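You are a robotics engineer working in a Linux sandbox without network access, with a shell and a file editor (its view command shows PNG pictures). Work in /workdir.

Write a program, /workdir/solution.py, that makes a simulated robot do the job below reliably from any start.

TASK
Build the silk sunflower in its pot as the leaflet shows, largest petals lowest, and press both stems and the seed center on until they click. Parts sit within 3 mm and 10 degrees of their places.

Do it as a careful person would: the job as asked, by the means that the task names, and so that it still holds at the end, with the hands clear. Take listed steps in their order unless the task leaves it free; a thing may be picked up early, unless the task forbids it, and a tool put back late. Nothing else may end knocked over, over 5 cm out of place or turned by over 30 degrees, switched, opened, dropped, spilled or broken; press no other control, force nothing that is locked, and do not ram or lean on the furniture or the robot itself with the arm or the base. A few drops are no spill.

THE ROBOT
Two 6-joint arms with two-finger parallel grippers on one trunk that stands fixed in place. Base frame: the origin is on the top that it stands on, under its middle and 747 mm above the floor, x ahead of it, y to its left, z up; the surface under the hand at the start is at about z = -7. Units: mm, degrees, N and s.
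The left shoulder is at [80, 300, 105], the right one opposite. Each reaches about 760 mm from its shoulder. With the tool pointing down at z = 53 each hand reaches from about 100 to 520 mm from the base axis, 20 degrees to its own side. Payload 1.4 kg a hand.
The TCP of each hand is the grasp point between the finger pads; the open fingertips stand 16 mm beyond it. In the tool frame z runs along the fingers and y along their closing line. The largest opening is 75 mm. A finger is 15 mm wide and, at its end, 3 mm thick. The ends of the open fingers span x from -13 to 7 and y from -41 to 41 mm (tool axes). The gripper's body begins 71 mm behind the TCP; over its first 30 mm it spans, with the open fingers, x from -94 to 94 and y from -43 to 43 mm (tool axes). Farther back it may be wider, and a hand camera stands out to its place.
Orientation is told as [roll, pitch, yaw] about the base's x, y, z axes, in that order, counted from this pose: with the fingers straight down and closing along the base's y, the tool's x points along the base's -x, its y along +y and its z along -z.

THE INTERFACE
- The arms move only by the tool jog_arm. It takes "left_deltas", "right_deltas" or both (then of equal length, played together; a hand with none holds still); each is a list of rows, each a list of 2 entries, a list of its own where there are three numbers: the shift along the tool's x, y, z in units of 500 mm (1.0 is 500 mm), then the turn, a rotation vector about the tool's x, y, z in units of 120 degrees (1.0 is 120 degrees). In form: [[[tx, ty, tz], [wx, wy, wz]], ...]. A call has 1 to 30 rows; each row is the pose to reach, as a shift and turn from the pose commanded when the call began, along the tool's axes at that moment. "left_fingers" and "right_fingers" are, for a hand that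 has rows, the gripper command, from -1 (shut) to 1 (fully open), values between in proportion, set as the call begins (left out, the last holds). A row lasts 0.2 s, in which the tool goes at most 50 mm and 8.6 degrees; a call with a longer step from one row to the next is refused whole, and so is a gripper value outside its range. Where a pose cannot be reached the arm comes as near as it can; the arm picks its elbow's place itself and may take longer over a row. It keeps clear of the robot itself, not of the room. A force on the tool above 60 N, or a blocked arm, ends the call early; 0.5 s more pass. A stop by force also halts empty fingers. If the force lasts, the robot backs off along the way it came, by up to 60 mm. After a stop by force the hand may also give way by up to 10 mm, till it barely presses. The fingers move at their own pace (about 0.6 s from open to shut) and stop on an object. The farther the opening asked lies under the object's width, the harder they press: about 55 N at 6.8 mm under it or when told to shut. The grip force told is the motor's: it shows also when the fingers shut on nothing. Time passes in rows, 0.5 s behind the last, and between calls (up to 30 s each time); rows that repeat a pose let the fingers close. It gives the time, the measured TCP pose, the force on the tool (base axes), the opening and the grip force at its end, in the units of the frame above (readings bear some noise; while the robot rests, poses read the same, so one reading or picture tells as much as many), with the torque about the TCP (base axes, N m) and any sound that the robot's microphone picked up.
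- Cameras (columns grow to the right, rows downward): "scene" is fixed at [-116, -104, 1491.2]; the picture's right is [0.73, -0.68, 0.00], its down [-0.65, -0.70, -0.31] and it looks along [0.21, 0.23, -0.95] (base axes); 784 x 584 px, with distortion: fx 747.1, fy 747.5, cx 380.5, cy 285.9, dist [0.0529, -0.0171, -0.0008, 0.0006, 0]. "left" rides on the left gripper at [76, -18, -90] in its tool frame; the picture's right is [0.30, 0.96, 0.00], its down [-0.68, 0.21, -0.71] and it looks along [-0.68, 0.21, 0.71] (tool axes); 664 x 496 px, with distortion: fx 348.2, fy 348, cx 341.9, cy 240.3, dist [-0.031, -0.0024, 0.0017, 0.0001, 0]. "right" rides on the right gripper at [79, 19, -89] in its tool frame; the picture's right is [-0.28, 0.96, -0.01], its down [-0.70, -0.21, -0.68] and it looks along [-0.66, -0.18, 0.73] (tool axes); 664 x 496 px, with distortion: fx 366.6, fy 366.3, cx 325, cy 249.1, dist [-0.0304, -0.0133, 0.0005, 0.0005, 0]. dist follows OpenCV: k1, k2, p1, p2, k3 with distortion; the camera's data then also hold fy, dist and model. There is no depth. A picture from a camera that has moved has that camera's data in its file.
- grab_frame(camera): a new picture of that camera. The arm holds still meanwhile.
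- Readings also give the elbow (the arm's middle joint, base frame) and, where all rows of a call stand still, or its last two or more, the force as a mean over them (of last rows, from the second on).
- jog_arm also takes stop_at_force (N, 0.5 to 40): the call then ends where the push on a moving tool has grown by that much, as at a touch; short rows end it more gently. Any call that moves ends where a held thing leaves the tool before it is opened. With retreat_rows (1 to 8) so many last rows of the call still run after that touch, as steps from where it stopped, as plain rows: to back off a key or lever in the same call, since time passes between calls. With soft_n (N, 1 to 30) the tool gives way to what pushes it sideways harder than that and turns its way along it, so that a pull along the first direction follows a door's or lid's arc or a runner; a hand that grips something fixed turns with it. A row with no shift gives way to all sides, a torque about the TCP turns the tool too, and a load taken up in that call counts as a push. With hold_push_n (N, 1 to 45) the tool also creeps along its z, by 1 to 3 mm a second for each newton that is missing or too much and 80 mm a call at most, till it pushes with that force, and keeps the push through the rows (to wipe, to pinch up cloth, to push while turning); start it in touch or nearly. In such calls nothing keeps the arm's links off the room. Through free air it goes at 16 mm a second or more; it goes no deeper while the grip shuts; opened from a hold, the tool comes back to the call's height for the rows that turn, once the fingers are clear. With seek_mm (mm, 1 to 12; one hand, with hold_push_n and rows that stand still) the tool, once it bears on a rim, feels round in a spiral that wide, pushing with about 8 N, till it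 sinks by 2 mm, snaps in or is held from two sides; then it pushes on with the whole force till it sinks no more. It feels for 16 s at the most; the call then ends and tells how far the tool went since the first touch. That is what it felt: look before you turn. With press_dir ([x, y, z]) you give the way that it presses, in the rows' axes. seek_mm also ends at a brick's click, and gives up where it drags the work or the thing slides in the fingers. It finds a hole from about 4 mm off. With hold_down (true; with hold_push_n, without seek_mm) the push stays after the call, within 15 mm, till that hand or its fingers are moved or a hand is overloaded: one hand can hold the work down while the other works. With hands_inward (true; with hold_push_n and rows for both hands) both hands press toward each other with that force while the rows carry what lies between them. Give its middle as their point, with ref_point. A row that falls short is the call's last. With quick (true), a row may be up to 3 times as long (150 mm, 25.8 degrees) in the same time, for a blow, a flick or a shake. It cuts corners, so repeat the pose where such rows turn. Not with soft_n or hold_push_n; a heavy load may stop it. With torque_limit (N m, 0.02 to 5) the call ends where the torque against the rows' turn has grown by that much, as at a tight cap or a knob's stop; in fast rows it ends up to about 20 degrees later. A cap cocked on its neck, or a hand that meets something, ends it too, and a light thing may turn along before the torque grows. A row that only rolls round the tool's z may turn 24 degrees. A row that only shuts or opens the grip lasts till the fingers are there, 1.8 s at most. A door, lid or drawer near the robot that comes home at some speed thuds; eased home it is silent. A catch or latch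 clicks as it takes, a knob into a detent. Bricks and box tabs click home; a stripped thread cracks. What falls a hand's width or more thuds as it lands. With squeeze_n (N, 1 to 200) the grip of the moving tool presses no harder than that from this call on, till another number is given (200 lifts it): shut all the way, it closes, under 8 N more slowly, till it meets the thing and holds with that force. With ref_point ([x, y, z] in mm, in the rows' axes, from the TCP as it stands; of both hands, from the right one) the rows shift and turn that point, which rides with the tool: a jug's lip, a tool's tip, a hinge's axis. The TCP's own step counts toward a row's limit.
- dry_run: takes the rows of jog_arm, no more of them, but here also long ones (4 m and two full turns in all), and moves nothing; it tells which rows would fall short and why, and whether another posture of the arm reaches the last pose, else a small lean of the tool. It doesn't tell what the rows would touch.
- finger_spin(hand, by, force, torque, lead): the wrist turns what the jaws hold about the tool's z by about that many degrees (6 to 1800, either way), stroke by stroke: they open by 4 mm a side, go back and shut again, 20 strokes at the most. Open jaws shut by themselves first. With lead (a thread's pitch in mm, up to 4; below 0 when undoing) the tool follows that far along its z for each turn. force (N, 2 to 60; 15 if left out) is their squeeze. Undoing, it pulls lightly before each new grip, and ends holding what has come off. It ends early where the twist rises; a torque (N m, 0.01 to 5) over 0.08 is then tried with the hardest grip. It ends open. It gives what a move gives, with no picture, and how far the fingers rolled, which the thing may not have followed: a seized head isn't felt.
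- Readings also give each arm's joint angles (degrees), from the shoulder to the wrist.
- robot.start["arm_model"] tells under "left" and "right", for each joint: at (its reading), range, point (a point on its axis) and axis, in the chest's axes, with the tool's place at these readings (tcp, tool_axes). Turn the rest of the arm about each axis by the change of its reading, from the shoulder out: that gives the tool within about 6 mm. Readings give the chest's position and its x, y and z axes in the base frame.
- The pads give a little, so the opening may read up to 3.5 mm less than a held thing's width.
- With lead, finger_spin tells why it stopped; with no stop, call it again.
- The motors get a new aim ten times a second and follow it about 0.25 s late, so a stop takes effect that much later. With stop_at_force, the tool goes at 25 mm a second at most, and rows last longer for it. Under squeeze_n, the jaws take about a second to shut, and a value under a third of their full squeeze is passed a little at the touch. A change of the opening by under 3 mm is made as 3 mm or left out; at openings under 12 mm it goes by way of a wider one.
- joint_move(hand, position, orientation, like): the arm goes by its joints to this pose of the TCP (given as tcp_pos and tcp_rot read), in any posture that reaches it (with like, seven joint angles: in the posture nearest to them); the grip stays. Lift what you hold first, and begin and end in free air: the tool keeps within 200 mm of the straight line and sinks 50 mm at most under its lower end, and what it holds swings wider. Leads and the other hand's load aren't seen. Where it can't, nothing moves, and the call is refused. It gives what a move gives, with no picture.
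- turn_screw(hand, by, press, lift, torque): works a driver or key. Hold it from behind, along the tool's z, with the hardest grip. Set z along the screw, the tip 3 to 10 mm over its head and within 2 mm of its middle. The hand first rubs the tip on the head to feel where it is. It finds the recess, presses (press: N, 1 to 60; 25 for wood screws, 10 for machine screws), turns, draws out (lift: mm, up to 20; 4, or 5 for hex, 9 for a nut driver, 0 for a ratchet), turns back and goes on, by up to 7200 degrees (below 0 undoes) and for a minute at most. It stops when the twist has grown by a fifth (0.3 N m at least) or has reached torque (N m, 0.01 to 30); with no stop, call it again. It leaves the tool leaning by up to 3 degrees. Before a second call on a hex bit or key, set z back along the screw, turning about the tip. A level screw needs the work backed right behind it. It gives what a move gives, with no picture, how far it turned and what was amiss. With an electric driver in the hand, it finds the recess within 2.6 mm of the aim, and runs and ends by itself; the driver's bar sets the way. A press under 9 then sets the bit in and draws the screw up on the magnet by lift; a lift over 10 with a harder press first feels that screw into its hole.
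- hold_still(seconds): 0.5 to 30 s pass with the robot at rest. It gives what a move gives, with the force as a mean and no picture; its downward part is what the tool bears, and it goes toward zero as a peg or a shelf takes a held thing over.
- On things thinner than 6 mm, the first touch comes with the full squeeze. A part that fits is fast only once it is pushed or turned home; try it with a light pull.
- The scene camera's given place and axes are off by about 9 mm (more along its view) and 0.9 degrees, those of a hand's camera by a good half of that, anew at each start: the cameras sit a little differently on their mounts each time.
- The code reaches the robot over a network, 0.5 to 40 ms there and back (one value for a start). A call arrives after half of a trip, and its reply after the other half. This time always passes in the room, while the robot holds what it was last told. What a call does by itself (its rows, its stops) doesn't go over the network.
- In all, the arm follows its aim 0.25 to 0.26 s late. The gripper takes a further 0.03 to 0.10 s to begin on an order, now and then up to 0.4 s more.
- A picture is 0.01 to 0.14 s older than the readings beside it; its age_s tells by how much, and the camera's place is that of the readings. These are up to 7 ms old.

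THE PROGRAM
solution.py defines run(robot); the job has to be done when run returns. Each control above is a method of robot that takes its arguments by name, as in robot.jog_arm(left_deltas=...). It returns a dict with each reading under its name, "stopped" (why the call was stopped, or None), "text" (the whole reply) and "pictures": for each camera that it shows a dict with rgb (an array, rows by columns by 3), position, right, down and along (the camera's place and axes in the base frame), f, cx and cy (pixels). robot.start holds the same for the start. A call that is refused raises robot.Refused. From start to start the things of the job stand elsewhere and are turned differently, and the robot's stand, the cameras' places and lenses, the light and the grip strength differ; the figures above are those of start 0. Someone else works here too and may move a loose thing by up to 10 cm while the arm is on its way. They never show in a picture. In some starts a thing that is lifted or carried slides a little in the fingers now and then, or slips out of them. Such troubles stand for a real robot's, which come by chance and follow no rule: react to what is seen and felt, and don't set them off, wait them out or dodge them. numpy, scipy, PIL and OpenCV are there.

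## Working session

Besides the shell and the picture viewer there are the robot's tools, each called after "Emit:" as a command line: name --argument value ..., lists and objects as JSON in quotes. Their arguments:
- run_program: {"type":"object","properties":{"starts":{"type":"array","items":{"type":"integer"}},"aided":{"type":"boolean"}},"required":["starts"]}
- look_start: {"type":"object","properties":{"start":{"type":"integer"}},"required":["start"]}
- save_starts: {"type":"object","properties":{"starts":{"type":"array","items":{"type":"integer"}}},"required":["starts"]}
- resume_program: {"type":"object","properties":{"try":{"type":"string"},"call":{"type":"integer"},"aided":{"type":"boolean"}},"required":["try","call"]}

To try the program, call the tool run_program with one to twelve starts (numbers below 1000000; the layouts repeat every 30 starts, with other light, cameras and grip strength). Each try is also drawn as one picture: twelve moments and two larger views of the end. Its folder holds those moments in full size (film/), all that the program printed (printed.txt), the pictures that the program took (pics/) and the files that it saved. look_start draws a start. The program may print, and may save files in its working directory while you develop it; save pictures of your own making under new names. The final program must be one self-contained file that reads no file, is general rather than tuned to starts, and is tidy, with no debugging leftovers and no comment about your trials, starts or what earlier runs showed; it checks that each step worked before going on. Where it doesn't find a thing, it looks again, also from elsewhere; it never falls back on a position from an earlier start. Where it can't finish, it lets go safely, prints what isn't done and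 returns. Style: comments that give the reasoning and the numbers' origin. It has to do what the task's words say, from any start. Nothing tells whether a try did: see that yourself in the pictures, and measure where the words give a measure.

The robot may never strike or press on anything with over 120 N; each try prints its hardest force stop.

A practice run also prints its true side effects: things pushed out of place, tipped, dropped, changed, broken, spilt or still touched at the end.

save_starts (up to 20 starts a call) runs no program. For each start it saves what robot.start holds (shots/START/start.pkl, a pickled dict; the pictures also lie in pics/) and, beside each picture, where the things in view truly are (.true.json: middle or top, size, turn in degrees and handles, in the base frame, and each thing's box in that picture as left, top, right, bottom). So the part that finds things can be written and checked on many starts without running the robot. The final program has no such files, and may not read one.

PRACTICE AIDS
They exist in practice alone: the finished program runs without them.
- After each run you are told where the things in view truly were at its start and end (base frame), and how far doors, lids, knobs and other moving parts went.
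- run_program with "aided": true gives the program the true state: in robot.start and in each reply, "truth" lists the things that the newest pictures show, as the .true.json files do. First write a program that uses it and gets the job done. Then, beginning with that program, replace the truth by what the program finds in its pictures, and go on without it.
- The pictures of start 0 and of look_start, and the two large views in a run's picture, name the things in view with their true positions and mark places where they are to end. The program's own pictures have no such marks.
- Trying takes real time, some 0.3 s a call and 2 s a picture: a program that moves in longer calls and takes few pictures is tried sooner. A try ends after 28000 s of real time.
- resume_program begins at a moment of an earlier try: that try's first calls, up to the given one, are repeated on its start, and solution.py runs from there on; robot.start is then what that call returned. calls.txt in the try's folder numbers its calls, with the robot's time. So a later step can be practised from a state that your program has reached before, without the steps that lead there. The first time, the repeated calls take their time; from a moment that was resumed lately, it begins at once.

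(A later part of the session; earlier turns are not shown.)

Emit:
run_program --starts '[123,124,125,126,127,128,129,130,131,132]' --aided false

```text
start 123: the program ran to its end; ended at 1259 s after 1018 calls; force stops 0; side effects: none; picture: runs/054_start123/film.png
truly, at the start (base frame, mm): weighted cream planter middle [201.0, -193.0, 26.0], turned -14.0 degrees; red bow collar middle [415.0, -194.0, 1.0], turned 114.0 degrees; silk leaf middle [401.0, -2.0, 1.0], turned -120.0 degrees; silk leaf middle [171.0, -494.0, 1.0], turned 30.0 degrees; green calyx middle [266.0, -63.0, -3.0], turned -80.0 degrees; large petal ring middle [288.0, 146.0, -2.0], turned -63.0 degrees; middle petal ring middle [473.0, 438.0, -1.0], turned 175.0 degrees; small petal ring middle [158.0, 452.0, -2.0], turned -148.0 degrees; long lower stem middle [382.0, -102.0, 46.0], turned 100.0 degrees; thick upper stem middle [447.0, -104.0, 43.0], turned 40.0 degrees; brown seed center middle [308.0, -209.0, 3.0], turned 56.0 degrees; stem block middle [415.0, -103.0, 10.0], turned -92.0 degrees; leaflet middle [616.0, -186.0, 129.0], turned -85.0 degrees
truly, at the end (base frame, mm): weighted cream planter middle [210.0, -216.0, 26.0], turned -14.0 degrees; red bow collar middle [204.0, -201.0, 72.0], turned -161.0 degrees; silk leaf middle [175.0, -233.0, 87.0], turned -154.0 degrees; silk leaf middle [247.0, -203.0, 100.0], turned 19.0 degrees; large petal ring middle [209.0, -216.0, 146.0], turned -21.0 degrees; middle petal ring middle [209.0, -216.0, 159.0], turned 106.0 degrees; small petal ring middle [210.0, -216.0, 179.0], turned 33.0 degrees; brown seed center middle [210.0, -216.0, 195.0], turned 95.0 degrees
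Trouble: the left arm fell short (out of reach).
The lower stem is on.
Setting the seed center down elsewhere, for a better grip.
The bow is on.
The leaf is on.
The leaf is on.
The upper stem is on.
The calyx is on.
The large petal ring has slid in the fingers.
The large petal ring has slid in the fingers.
The large petal ring is on.
The middle petal ring has slid in the fingers.
The middle petal ring sits 7 mm too high.
The middle petal ring is on.
The small petal ring is on.
The seed center is on.
The sunflower is built; all three clicks were heard.

start 124: the program ran to its end; ended at 1269 s after 927 calls; force stops 0; side effects: none; picture: runs/054_start124/film.png
truly, at the start (base frame, mm): weighted cream planter middle [179.0, -5.0, 33.0], turned 67.0 degrees; red bow collar middle [306.0, -353.0, 7.0], turned -126.0 degrees; silk leaf middle [154.0, -192.0, 7.0], turned 83.0 degrees; silk leaf middle [426.0, -231.0, 7.0], turned -51.0 degrees; green calyx middle [571.0, 232.0, 3.0], turned 56.0 degrees; large petal ring middle [249.0, 163.0, 4.0], turned -58.0 degrees; middle petal ring middle [452.0, 570.0, 5.0], turned -114.0 degrees; small petal ring middle [514.0, 353.0, 4.0], turned -95.0 degrees; long lower stem middle [388.0, -105.0, 54.0], turned -93.0 degrees; thick upper stem middle [440.0, -61.0, 51.0], turned -24.0 degrees; brown seed center middle [471.0, -322.0, 9.0], turned 29.0 degrees; stem block middle [414.0, -83.0, 17.0], turned -49.0 degrees; leaflet middle [630.0, -145.0, 133.0], turned -82.0 degrees
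truly, at the end (base frame, mm): weighted cream planter middle [184.0, -14.0, 33.0], turned 68.0 degrees; red bow collar middle [184.0, 2.0, 82.0], turned 179.0 degrees; silk leaf middle [153.0, 13.0, 111.0], turned 139.0 degrees; silk leaf middle [221.0, -33.0, 97.0], turned -28.0 degrees; large petal ring middle [183.0, -15.0, 158.0], turned -28.0 degrees; middle petal ring middle [183.0, -15.0, 172.0], turned 144.0 degrees; small petal ring middle [183.0, -15.0, 193.0], turned -176.0 degrees; long lower stem middle [184.0, -14.0, 88.0], turned -53.0 degrees; thick upper stem middle [184.0, -14.0, 168.0], turned 20.0 degrees; brown seed center middle [184.0, -14.0, 211.0], turned 100.0 degrees
The lower stem is on.
The bow is on.
The leaf is on.
The leaf is on.
The upper stem is on.
The calyx is on.
The large petal ring is on.
The middle petal ring is on.
The small petal ring is on.
The seed center is on.
The sunflower is built; all three clicks were heard.

start 125: the program ran to its end; ended at 1110 s after 905 calls; force stops 0; side effects: none; picture: runs/054_start125/film.png
truly, at the start (base frame, mm): weighted cream planter middle [288.0, 319.0, 33.0], turned 45.0 degrees; red bow collar middle [404.0, -155.0, 7.0], turned 24.0 degrees; silk leaf middle [195.0, -50.0, 7.0], turned -129.0 degrees; silk leaf middle [393.0, 82.0, 7.0], turned -100.0 degrees; green calyx middle [188.0, 632.0, 4.0], turned 146.0 degrees; large petal ring middle [331.0, 496.0, 5.0], turned -84.0 degrees; middle petal ring middle [22.0, 511.0, 6.0], turned 144.0 degrees; small petal ring middle [627.0, 597.0, 5.0], turned -30.0 degrees; long lower stem middle [219.0, 153.0, 53.0], turned -71.0 degrees; thick upper stem middle [284.0, 169.0, 50.0], turned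 -117.0 degrees; brown seed center middle [320.0, -62.0, 10.0], turned -67.0 degrees; stem block middle [252.0, 161.0, 17.0], turned -77.0 degrees; leaflet middle [562.0, 110.0, 126.0], turned -92.0 degrees
truly, at the end (base frame, mm): weighted cream planter middle [304.0, 323.0, 33.0], turned 45.0 degrees; red bow collar middle [299.0, 308.0, 79.0], turned -18.0 degrees; silk leaf middle [343.0, 318.0, 94.0], turned -7.0 degrees; silk leaf middle [265.0, 334.0, 107.0], turned 164.0 degrees; large petal ring middle [304.0, 323.0, 153.0], turned -116.0 degrees; middle petal ring middle [304.0, 323.0, 168.0], turned 4.0 degrees; small petal ring middle [304.0, 323.0, 186.0], turned -63.0 degrees; brown seed center middle [304.0, 323.0, 203.0], turned -15.0 degrees
The lower stem is on.
The bow is turned by 35 degrees.
The bow is on.
The leaf is on.
The leaf is on.
The upper stem is on.
The calyx is on.
The large petal ring is on.
The middle petal ring is on.
The small petal ring is on.
The seed center is on.
The sunflower is built; all three clicks were heard.

start 126: the program ran to its end; ended at 1405 s after 954 calls; force stops 0; side effects: none; picture: runs/054_start126/film.png
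truly, at the start (base frame, mm): weighted cream planter middle [168.0, 143.0, 27.0], turned 92.0 degrees; red bow collar middle [289.0, -201.0, 0.0], turned -174.0 degrees; silk leaf middle [107.0, -138.0, 0.0], turned 144.0 degrees; silk leaf middle [240.0, -71.0, 0.0], turned 69.0 degrees; green calyx middle [460.0, 501.0, -4.0], turned 136.0 degrees; large petal ring middle [200.0, 326.0, -3.0], turned -82.0 degrees; middle petal ring middle [121.0, 596.0, -2.0], turned -93.0 degrees; small petal ring middle [-29.0, 161.0, -3.0], turned -105.0 degrees; long lower stem middle [184.0, 33.0, 47.0], turned -57.0 degrees; thick upper stem middle [251.0, 54.0, 45.0], turned -76.0 degrees; brown seed center middle [234.0, -295.0, 2.0], turned 156.0 degrees; leaflet middle [498.0, -18.0, 118.0], turned -98.0 degrees; stem block middle [218.0, 44.0, 10.0], turned -73.0 degrees
truly, at the end (base frame, mm): weighted cream planter middle [171.0, 141.0, 27.0], turned 92.0 degrees; red bow collar middle [155.0, 137.0, 76.0], turned -78.0 degrees; silk leaf middle [162.0, 182.0, 106.0], turned 103.0 degrees; silk leaf middle [188.0, 104.0, 92.0], turned -66.0 degrees; large petal ring middle [171.0, 138.0, 153.0], turned -67.0 degrees; middle petal ring middle [172.0, 140.0, 167.0], turned 128.0 degrees; small petal ring middle [172.0, 141.0, 188.0], turned -112.0 degrees; thick upper stem middle [171.0, 141.0, 164.0], turned -129.0 degrees; brown seed center middle [171.0, 141.0, 207.0], turned -81.0 degrees
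The lower stem is on.
The bow is on.
The leaf is on.
The leaf is on.
The upper stem is on.
The calyx is on.
The large petal ring is on.
The middle petal ring is on.
The small petal ring is on.
The seed center is on.
The sunflower is built; all three clicks were heard.

start 127: the program ran to its end; ended at 1194 s after 965 calls; force stops 0; side effects: none; picture: runs/054_start127/film.png
truly, at the start (base frame, mm): weighted cream planter middle [295.0, 157.0, 25.0], turned 7.0 degrees; red bow collar middle [311.0, -42.0, 0.0], turned -26.0 degrees; silk leaf middle [387.0, -287.0, 0.0], turned -113.0 degrees; silk leaf middle [206.0, -142.0, 0.0], turned 119.0 degrees; green calyx middle [525.0, 299.0, -3.0], turned -134.0 degrees; large petal ring middle [352.0, 378.0, -2.0], turned -104.0 degrees; middle petal ring middle [98.0, 501.0, -1.0], turned -117.0 degrees; small petal ring middle [656.0, 259.0, -2.0], turned 141.0 degrees; long lower stem middle [290.0, 45.0, 45.0], turned -19.0 degrees; thick upper stem middle [349.0, 72.0, 42.0], turned 158.0 degrees; brown seed center middle [124.0, 113.0, 3.0], turned -154.0 degrees; stem block middle [320.0, 59.0, 10.0], turned -66.0 degrees; leaflet middle [619.0, -39.0, 119.0], turned -99.0 degrees
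truly, at the end (base frame, mm): weighted cream planter middle [295.0, 157.0, 25.0], turned 7.0 degrees; silk leaf middle [334.0, 154.0, 86.0], turned -5.0 degrees; silk leaf middle [258.0, 168.0, 98.0], turned 164.0 degrees; large petal ring middle [296.0, 157.0, 143.0], turned -156.0 degrees; middle petal ring middle [295.0, 157.0, 157.0], turned 100.0 degrees; small petal ring middle [295.0, 157.0, 176.0], turned 107.0 degrees; brown seed center middle [295.0, 157.0, 192.0], turned -149.0 degrees; stem block middle [320.0, 61.0, 10.0], turned -66.0 degrees
The lower stem is on.
The bow is on.
The leaf is on.
The leaf is on.
The upper stem is on.
The calyx is on.
The large petal ring is on.
The middle petal ring is on.
The small petal ring has slid in the fingers.
Trouble: the small petal ring did not slide onto its peg.
Trouble: the left arm fell short (stopped in row 5 (left hand): the held thing left the tool; the commanded pose is now the measured one).
The small petal ring has slipped out of the fingers.
The small petal ring is on.
The seed center is on.
The sunflower is built; all three clicks were heard.

start 128: the program ran to its end; ended at 1154 s after 919 calls; force stops 0; side effects: none; picture: runs/054_start128/film.png
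truly, at the start (base frame, mm): weighted cream planter middle [150.0, -92.0, 33.0], turned -107.0 degrees; red bow collar middle [317.0, -547.0, 6.0], turned 81.0 degrees; silk leaf middle [174.0, -259.0, 6.0], turned -89.0 degrees; silk leaf middle [319.0, -248.0, 6.0], turned -103.0 degrees; green calyx middle [526.0, -29.0, 2.0], turned 75.0 degrees; large petal ring middle [185.0, 103.0, 3.0], turned -92.0 degrees; middle petal ring middle [173.0, 437.0, 4.0], turned 69.0 degrees; small petal ring middle [197.0, 280.0, 3.0], turned 69.0 degrees; long lower stem middle [300.0, -112.0, 53.0], turned 72.0 degrees; thick upper stem middle [365.0, -86.0, 51.0], turned -74.0 degrees; brown seed center middle [294.0, -435.0, 8.0], turned -55.0 degrees; leaflet middle [545.0, -329.0, 139.0], turned -83.0 degrees; stem block middle [332.0, -99.0, 16.0], turned -68.0 degrees
truly, at the end (base frame, mm): weighted cream planter middle [155.0, -83.0, 33.0], turned -107.0 degrees; silk leaf middle [118.0, -102.0, 97.0], turned -152.0 degrees; large petal ring middle [155.0, -82.0, 159.0], turned -135.0 degrees; middle petal ring middle [156.0, -81.0, 173.0], turned -94.0 degrees; thick upper stem middle [155.0, -83.0, 170.0], turned -38.0 degrees; brown seed center middle [155.0, -83.0, 212.0], turned 42.0 degrees
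The lower stem is on.
The bow has slid in the fingers.
The bow is on.
The leaf is on.
The leaf is on.
The upper stem is on.
The calyx is on.
The large petal ring is on.
The middle petal ring is on.
The small petal ring is on.
The seed center is on.
The sunflower is built; all three clicks were heard.

start 129: the program ran to its end; ended at 2406 s after 1528 calls; force stops 0; side effects: none; picture: runs/054_start129/film.png
truly, at the start (base frame, mm): weighted cream planter middle [299.0, 207.0, 32.0], turned -121.0 degrees; red bow collar middle [395.0, -63.0, 6.0], turned -160.0 degrees; silk leaf middle [125.0, -22.0, 6.0], turned -169.0 degrees; silk leaf middle [308.0, -298.0, 6.0], turned 163.0 degrees; green calyx middle [528.0, 368.0, 2.0], turned -80.0 degrees; large petal ring middle [318.0, 416.0, 4.0], turned -106.0 degrees; middle petal ring middle [134.0, 502.0, 5.0], turned 49.0 degrees; small petal ring middle [608.0, 485.0, 3.0], turned -107.0 degrees; long lower stem middle [350.0, 47.0, 51.0], turned 179.0 degrees; thick upper stem middle [416.0, 41.0, 49.0], turned 95.0 degrees; brown seed center middle [155.0, 122.0, 8.0], turned 137.0 degrees; stem block middle [383.0, 44.0, 15.0], turned -94.0 degrees; leaflet middle [589.0, -70.0, 125.0], turned -107.0 degrees
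truly, at the end (base frame, mm): weighted cream planter middle [311.0, 207.0, 32.0], turned -121.0 degrees; silk leaf middle [348.0, 220.0, 107.0], turned 19.0 degrees; silk leaf middle [276.0, 188.0, 93.0], turned -152.0 degrees; large petal ring middle [311.0, 207.0, 153.0], turned -152.0 degrees; middle petal ring middle [311.0, 206.0, 167.0], turned -63.0 degrees; small petal ring middle [674.0, 508.0, 4.0], turned -140.0 degrees; thick upper stem middle [311.0, 207.0, 162.0], turned 114.0 degrees; brown seed center middle [155.0, 122.0, 8.0], turned 137.0 degrees
The lower stem is on.
The bow is on.
The leaf is on.
The leaf is on.
The upper stem is on.
The calyx is on.
The large petal ring is on.
The middle petal ring is on.
Trouble: the left arm fell short (stopped in row 5 (left hand): the held thing left the tool; the commanded pose is now the measured one).
The small petal ring has slipped out of the fingers.
Trouble: the small petal ring is not where it was.
Trouble: the small petal ring is not where it was.
Trouble: the small petal ring is not where it was.
Trouble: the small petal ring is not where it was.
Trouble: the small petal ring is not where it was.
Trouble: the small petal ring is not where it was.
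Giving up: not found: small petal ring.
Not done: the small petal ring is not on; the seed center is not on.

start 130: the program ran to its end; ended at 1203 s after 929 calls; force stops 0; side effects: none; picture: runs/054_start130/film.png
truly, at the start (base frame, mm): weighted cream planter middle [316.0, 76.0, 27.0], turned 107.0 degrees; red bow collar middle [410.0, -302.0, 2.0], turned -4.0 degrees; silk leaf middle [269.0, -185.0, 2.0], turned -88.0 degrees; silk leaf middle [386.0, -163.0, 2.0], turned -93.0 degrees; green calyx middle [208.0, -63.0, -2.0], turned 79.0 degrees; large petal ring middle [241.0, 285.0, 0.0], turned -89.0 degrees; middle petal ring middle [473.0, 305.0, 0.0], turned 28.0 degrees; small petal ring middle [436.0, 166.0, -1.0], turned -11.0 degrees; long lower stem middle [325.0, -20.0, 46.0], turned 94.0 degrees; thick upper stem middle [390.0, -15.0, 44.0], turned 18.0 degrees; brown seed center middle [232.0, -349.0, 4.0], turned 71.0 degrees; leaflet middle [609.0, -130.0, 136.0], turned -89.0 degrees; stem block middle [358.0, -18.0, 11.0], turned -86.0 degrees
truly, at the end (base frame, mm): weighted cream planter middle [325.0, 72.0, 27.0], turned 107.0 degrees; silk leaf middle [288.0, 84.0, 100.0], turned 162.0 degrees; large petal ring middle [326.0, 72.0, 145.0], turned -158.0 degrees; middle petal ring middle [326.0, 72.0, 159.0], turned -15.0 degrees; small petal ring middle [325.0, 72.0, 177.0], turned -31.0 degrees; thick upper stem middle [325.0, 72.0, 154.0], turned 41.0 degrees; brown seed center middle [325.0, 72.0, 194.0], turned -179.0 degrees
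The lower stem is on.
The bow is on.
The leaf is on.
The leaf is on.
Trouble: the upper stem is not where it was.
The upper stem is on.
The calyx is on.
The large petal ring is on.
The middle petal ring is on.
The small petal ring has slid in the fingers.
The small petal ring is on.
The seed center is on.
The sunflower is built; all three clicks were heard.

start 131: the program ran to its end; ended at 1225 s after 965 calls; force stops 0; side effects: none; picture: runs/054_start131/film.png
truly, at the start (base frame, mm): weighted cream planter middle [298.0, -79.0, 24.0], turned -81.0 degrees; red bow collar middle [231.0, -526.0, -1.0], turned -173.0 degrees; silk leaf middle [220.0, -367.0, -1.0], turned -132.0 degrees; silk leaf middle [156.0, -105.0, -1.0], turned -91.0 degrees; green calyx middle [535.0, 148.0, -5.0], turned 86.0 degrees; large petal ring middle [333.0, 74.0, -2.0], turned -112.0 degrees; middle petal ring middle [373.0, 256.0, -3.0], turned 144.0 degrees; small petal ring middle [132.0, 92.0, -4.0], turned -104.0 degrees; long lower stem middle [325.0, -255.0, 43.0], turned -131.0 degrees; thick upper stem middle [380.0, -220.0, 41.0], turned -9.0 degrees; brown seed center middle [379.0, -475.0, 1.0], turned 108.0 degrees; stem block middle [352.0, -237.0, 8.0], turned -57.0 degrees; leaflet middle [555.0, -238.0, 120.0], turned -95.0 degrees
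truly, at the end (base frame, mm): weighted cream planter middle [295.0, -83.0, 24.0], turned -81.0 degrees; silk leaf middle [258.0, -70.0, 97.0], turned 160.0 degrees; silk leaf middle [334.0, -91.0, 84.0], turned -11.0 degrees; large petal ring middle [296.0, -83.0, 142.0], turned -119.0 degrees; middle petal ring middle [295.0, -84.0, 155.0], turned 76.0 degrees; small petal ring middle [295.0, -83.0, 175.0], turned -144.0 degrees; thick upper stem middle [295.0, -83.0, 151.0], turned 20.0 degrees; brown seed center middle [295.0, -83.0, 191.0], turned 178.0 degrees
The lower stem is on.
The bow is turned by 63 degrees.
The bow is on.
The leaf is on.
The leaf is on.
The upper stem is on.
Trouble: the left arm fell short (stopped in row 7 (left hand): the held thing left the tool; the commanded pose is now the measured one).
The calyx has slipped out of the fingers.
The calyx is on.
The large petal ring is on.
The middle petal ring is on.
The small petal ring is on.
The seed center is on.
The sunflower is built; all three clicks were heard.

start 132: the program ran to its end; ended at 1404 s after 968 calls; force stops 0; side effects: none; picture: runs/054_start132/film.png
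truly, at the start (base frame, mm): weighted cream planter middle [175.0, 70.0, 28.0], turned -176.0 degrees; red bow collar middle [61.0, -138.0, 2.0], turned 72.0 degrees; silk leaf middle [219.0, -94.0, 2.0], turned 40.0 degrees; silk leaf middle [338.0, -246.0, 2.0], turned -125.0 degrees; green calyx middle [463.0, 244.0, -2.0], turned 137.0 degrees; large petal ring middle [309.0, 253.0, -1.0], turned -74.0 degrees; middle petal ring middle [109.0, 596.0, 0.0], turned 2.0 degrees; small petal ring middle [621.0, 370.0, -1.0], turned -18.0 degrees; long lower stem middle [306.0, 20.0, 48.0], turned 92.0 degrees; thick upper stem middle [367.0, -7.0, 45.0], turned -158.0 degrees; brown seed center middle [283.0, -340.0, 4.0], turned -123.0 degrees; leaflet middle [529.0, -62.0, 130.0], turned -88.0 degrees; stem block middle [336.0, 7.0, 11.0], turned -114.0 degrees
truly, at the end (base frame, mm): weighted cream planter middle [174.0, 59.0, 28.0], turned -177.0 degrees; red bow collar middle [161.0, 51.0, 75.0], turned -60.0 degrees; silk leaf middle [156.0, 94.0, 103.0], turned 118.0 degrees; large petal ring middle [174.0, 58.0, 149.0], turned -125.0 degrees; middle petal ring middle [175.0, 59.0, 163.0], turned -137.0 degrees; small petal ring middle [174.0, 58.0, 183.0], turned -88.0 degrees; thick upper stem middle [174.0, 59.0, 159.0], turned -167.0 degrees; brown seed center middle [174.0, 59.0, 201.0], turned -23.0 degrees
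The lower stem is on.
Setting the bow down elsewhere, for a better grip.
Trouble: the right arm has no grip on the bow.
Setting the bow down elsewhere, for a better grip.
Trouble: the bow is not where it was.
The bow is on.
The leaf is on.
The leaf is on.
The upper stem is on.
The calyx is on.
The large petal ring is on.
The middle petal ring is on.
The small petal ring is on.
The seed center is on.
The sunflower is built; all three clicks were heard.
```

View /workdir/runs/054_start124/film.png

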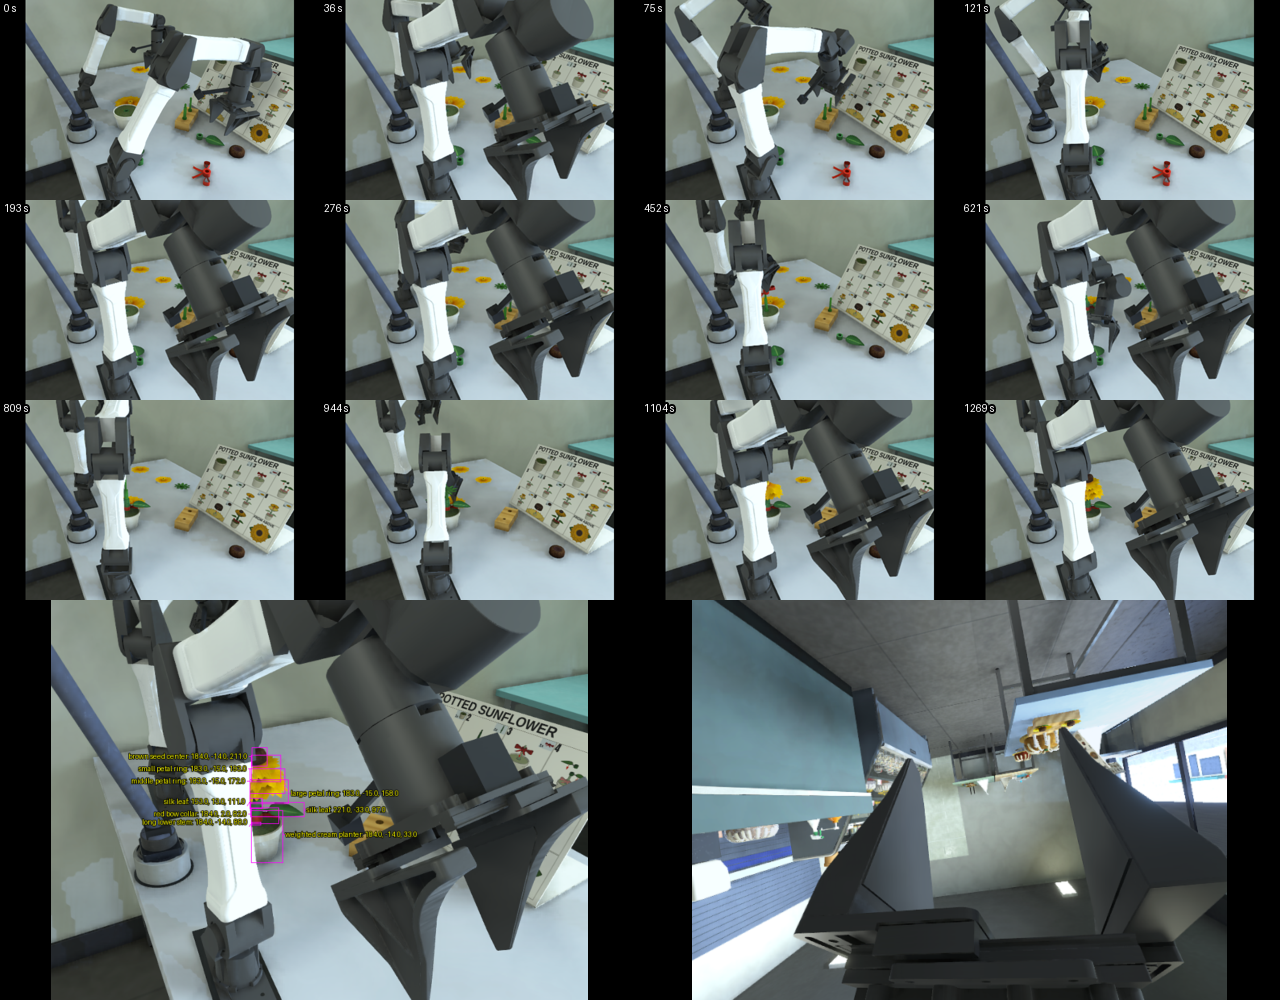

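View /workdir/runs/054_start129/film.png

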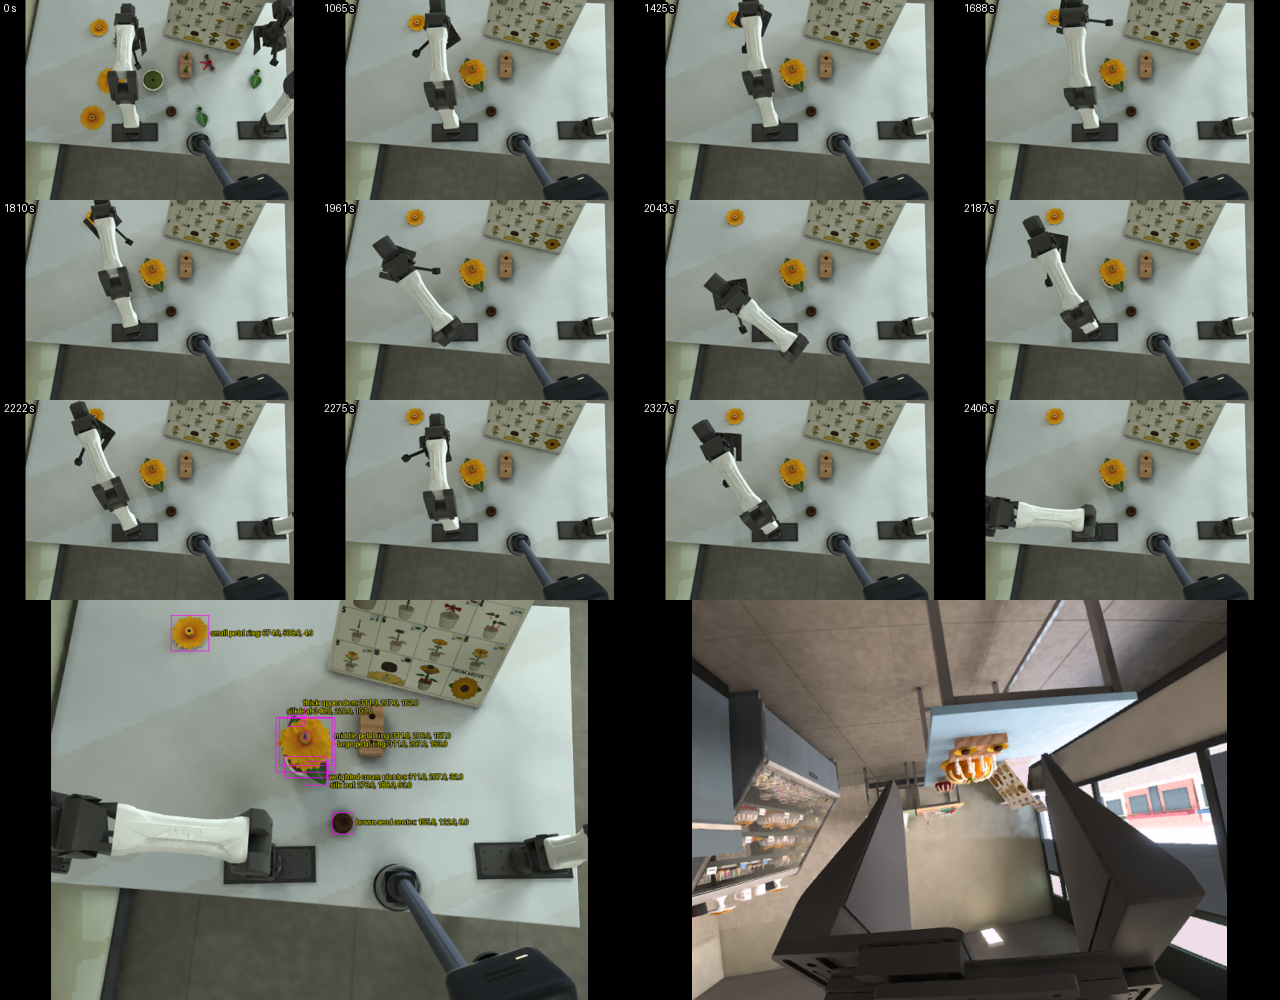

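```bash
cd /workdir && wc -l dev/src/*.py && ls runs/054_start129 && ls runs/054_start129/pics | wc -l && grep -n "^def \|^class \|^    def " dev/src/[6-8]*.py
```

```text
    83 dev/src/10_math.py
    98 dev/src/20_kin.py
   152 dev/src/30_room.py
   257 dev/src/40_arm.py
    88 dev/src/50_view.py
   133 dev/src/60_calib.py
   193 dev/src/62_edges.py
   137 dev/src/64_parts.py
   122 dev/src/66_spot.py
    85 dev/src/70_rig.py
   158 dev/src/72_look.py
   230 dev/src/74_survey.py
   257 dev/src/80_pick.py
   400 dev/src/85_build.py
  2393 total
calls.txt
film
film.png
pics
printed.txt
solution.py
840
dev/src/60_calib.py:12:def speck_tracks(views):
dev/src/60_calib.py:24:    def root(node):
dev/src/60_calib.py:55:def cross_matrix(v):
dev/src/60_calib.py:59:def calibrate(arms, views):
dev/src/60_calib.py:68:    def cameras(x, wobble):
dev/src/60_calib.py:80:    def by_speck(values):
dev/src/62_edges.py:6:def green(c):
dev/src/62_edges.py:10:def pure_green(c):
dev/src/62_edges.py:14:def red(c):
dev/src/62_edges.py:18:def dark(c):
dev/src/62_edges.py:22:class Edges:
dev/src/62_edges.py:28:    def __init__(self, points, tangents, outward, tint):
dev/src/62_edges.py:31:    def keep(self, chosen):
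dev/src/62_edges.py:34:    def drawn(self, view, p, R):
dev/src/62_edges.py:43:def colours_at(view, pixels):
dev/src/62_edges.py:49:def edge_strength(view, pixels, normals, tint):
dev/src/62_edges.py:59:def best_shift(view, drawn, reach):
dev/src/62_edges.py:71:def nearest_edges(view, pixels, normals, tint, reach):
dev/src/62_edges.py:84:class Fit:
dev/src/62_edges.py:87:    def __init__(self, p, R, scale, shares=(0.0,), hits=0):
dev/src/62_edges.py:92:def fit_model(model, views, p, R, scale, spread, search=0.0, slack=0.35, about=None):
dev/src/62_edges.py:102:    def pose(x):
dev/src/62_edges.py:151:class Round:
dev/src/62_edges.py:154:    def __init__(self, profile, tint, rims=(), lowest=-np.inf, spacing=1.0):
dev/src/62_edges.py:159:    def above(self, lowest):
dev/src/62_edges.py:162:    def covers(self, eye, points):
dev/src/62_edges.py:173:    def circle(self, eye, radius, z, arc=(0, 180)):
dev/src/62_edges.py:178:    def edges(self, eye):
dev/src/64_parts.py:8:class Kind:
dev/src/64_parts.py:9:    def __init__(self, name, model, tall, length, body, width=0.0, depth=0.0, grips=None, marks=None,
dev/src/64_parts.py:23:def marks_along(points, aside):
dev/src/64_parts.py:33:def sleeve(radius, bore, length, tint, sunk=0.0):
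dev/src/64_parts.py:39:def petal_ring(size, tall, radius, *hanging):
dev/src/64_parts.py:91:class Thing:
dev/src/64_parts.py:94:    def __init__(self, kind, p, R, scale, lifted=False):
dev/src/64_parts.py:103:    def moved(self, p, R):
dev/src/64_parts.py:108:    def facing(self):
dev/src/64_parts.py:112:    def middle(self):
dev/src/64_parts.py:116:    def on_axis(self, below):
dev/src/64_parts.py:119:    def solids(self):
dev/src/64_parts.py:125:    def balls(self):
dev/src/66_spot.py:10:def disc(radius, x=0.0):
dev/src/66_spot.py:28:def grey_of(views):
dev/src/66_spot.py:36:def has_colour(colours, grey, kind):
dev/src/66_spot.py:43:def in_sight(eye, points, solids):
dev/src/66_spot.py:50:def finer(coarse):
dev/src/66_spot.py:54:def colour_map(view, mask, heights, solids):
dev/src/66_spot.py:71:def stencils(strokes, facing, scale):
dev/src/66_spot.py:83:def matches(on, seen, strokes, scale):
dev/src/66_spot.py:98:class Sighting:
dev/src/66_spot.py:101:    def __init__(self, thing, score, whole):
dev/src/66_spot.py:105:def spot(view, grey, table, scale, solids):
dev/src/70_rig.py:3:class Rig:
dev/src/70_rig.py:6:    def __init__(self, robot):
dev/src/70_rig.py:28:    def clicks_owed(self):
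dev/src/70_rig.py:32:    def listen(self, reply):
dev/src/70_rig.py:37:    def note(self, reply):
dev/src/70_rig.py:42:    def picture(self, camera):
dev/src/70_rig.py:45:    def other(self, arm):
dev/src/70_rig.py:48:    def retire(self, arm):
dev/src/70_rig.py:53:    def use(self, arm):
dev/src/70_rig.py:59:    def looker(self):
dev/src/70_rig.py:64:    def widen(self, wall):
dev/src/70_rig.py:69:    def solids(self, arm=None, without=()):
dev/src/70_rig.py:79:    def bounds(self, handled=()):
dev/src/70_rig.py:84:    def waiting(self, kind):
dev/src/72_look.py:10:class Missing(Trouble):
dev/src/72_look.py:13:    def __init__(self, thing):
dev/src/72_look.py:18:def in_frame(arm, local, margin):
dev/src/72_look.py:27:def view_posture(arm, middle, size, distance, elevation, before=(), without=(), also=None, backdrop=()):
dev/src/72_look.py:76:def look_at(arm, *where, **more):
dev/src/72_look.py:81:def fit_thing(thing, views, search, sizing=False):
dev/src/72_look.py:93:def facing_in(thing, views, droop=0.0):
dev/src/72_look.py:105:def measure(arm, thing, count=2, sizing=False, earlier=()):
dev/src/72_look.py:140:def find_flower(arm):
dev/src/74_survey.py:10:def high_postures(arm):
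dev/src/74_survey.py:25:def varied_views(arm, middle, count):
dev/src/74_survey.py:41:def leaflet_box(specks, rng):
dev/src/74_survey.py:58:def first_look(rig):
dev/src/74_survey.py:94:def overview(rig, points, weights):
dev/src/74_survey.py:111:def lacking(rig, kinds):
dev/src/74_survey.py:116:def unsettled(thing):
dev/src/74_survey.py:122:def nearness(thing, others):
dev/src/74_survey.py:128:def take_in(rig, view, kinds, need=0.0):
dev/src/74_survey.py:159:def search(rig, kinds):
dev/src/74_survey.py:191:def stem_in(block, hole, kind):
dev/src/74_survey.py:195:def nearest_arm(rig, thing):
dev/src/74_survey.py:200:def tell_stems(rig, block):
dev/src/74_survey.py:215:def take_stock(rig):
dev/src/80_pick.py:14:def grip_pose(thing, yaw, lean):
dev/src/80_pick.py:24:def strongest_press(arm, q, spot, hand):
dev/src/80_pick.py:32:def ease(arm, thing, rise, without, pressing=False):
dev/src/80_pick.py:56:def lift_for(kind):
dev/src/80_pick.py:61:def table_ease(arm, thing, gone=()):
dev/src/80_pick.py:65:class Grip:
dev/src/80_pick.py:68:    def __init__(self, arm, thing, here, there):
dev/src/80_pick.py:79:def best(grips):
dev/src/80_pick.py:83:def confirm(arm, thing):
dev/src/80_pick.py:99:def holds(arm, thing):
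dev/src/80_pick.py:104:def take(grip, rise):
dev/src/80_pick.py:128:def pick(grip):
dev/src/80_pick.py:139:def check_hold(arm, bumped=False):
dev/src/80_pick.py:151:    def fit_from(tip, turning, search):
dev/src/80_pick.py:173:def placing_pose(arm, target, easy):
dev/src/80_pick.py:185:def let_go(arm):
dev/src/80_pick.py:195:def put_down(arm, place):
dev/src/80_pick.py:208:def free_places(rig, thing, count):
dev/src/80_pick.py:221:def put_back(arm):
dev/src/80_pick.py:226:    def room_at(place):
dev/src/80_pick.py:234:def set_aside(rig, thing, onward):
dev/src/80_pick.py:251:def fetch(arm, thing, there):
dev/src/85_build.py:14:def peg_of(flower):
dev/src/85_build.py:19:def cover(peg, height):
dev/src/85_build.py:25:def seat_of(rig):
dev/src/85_build.py:35:def rise_for(rig, seat):
dev/src/85_build.py:42:def seat_ease(arm, seat):
dev/src/85_build.py:47:def next_grip(rig):
dev/src/85_build.py:55:def rehearse(rig, facing):
dev/src/85_build.py:79:def plan_facing(rig):
dev/src/85_build.py:87:def enter(arm, mouth, asides, limit=TOUCH_LAG):
dev/src/85_build.py:115:def slide_down(arm, seat):
dev/src/85_build.py:126:def press(arm):
dev/src/85_build.py:134:    def aim(push):
dev/src/85_build.py:147:def threaded(arm, peg):
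dev/src/85_build.py:155:def lift_off(arm, clear, reason):
dev/src/85_build.py:169:def mount(arm):
dev/src/85_build.py:201:def as_it_sits(arm):
dev/src/85_build.py:228:def set_right(grip, seat):
dev/src/85_build.py:246:def inspect(arm):
dev/src/85_build.py:291:def recover(rig, trouble):
dev/src/85_build.py:323:def well_seen(arm, thing):
dev/src/85_build.py:327:def advance(rig):
dev/src/85_build.py:358:def build(rig):
dev/src/85_build.py:378:def finish(rig):
dev/src/85_build.py:390:def run(robot):
```

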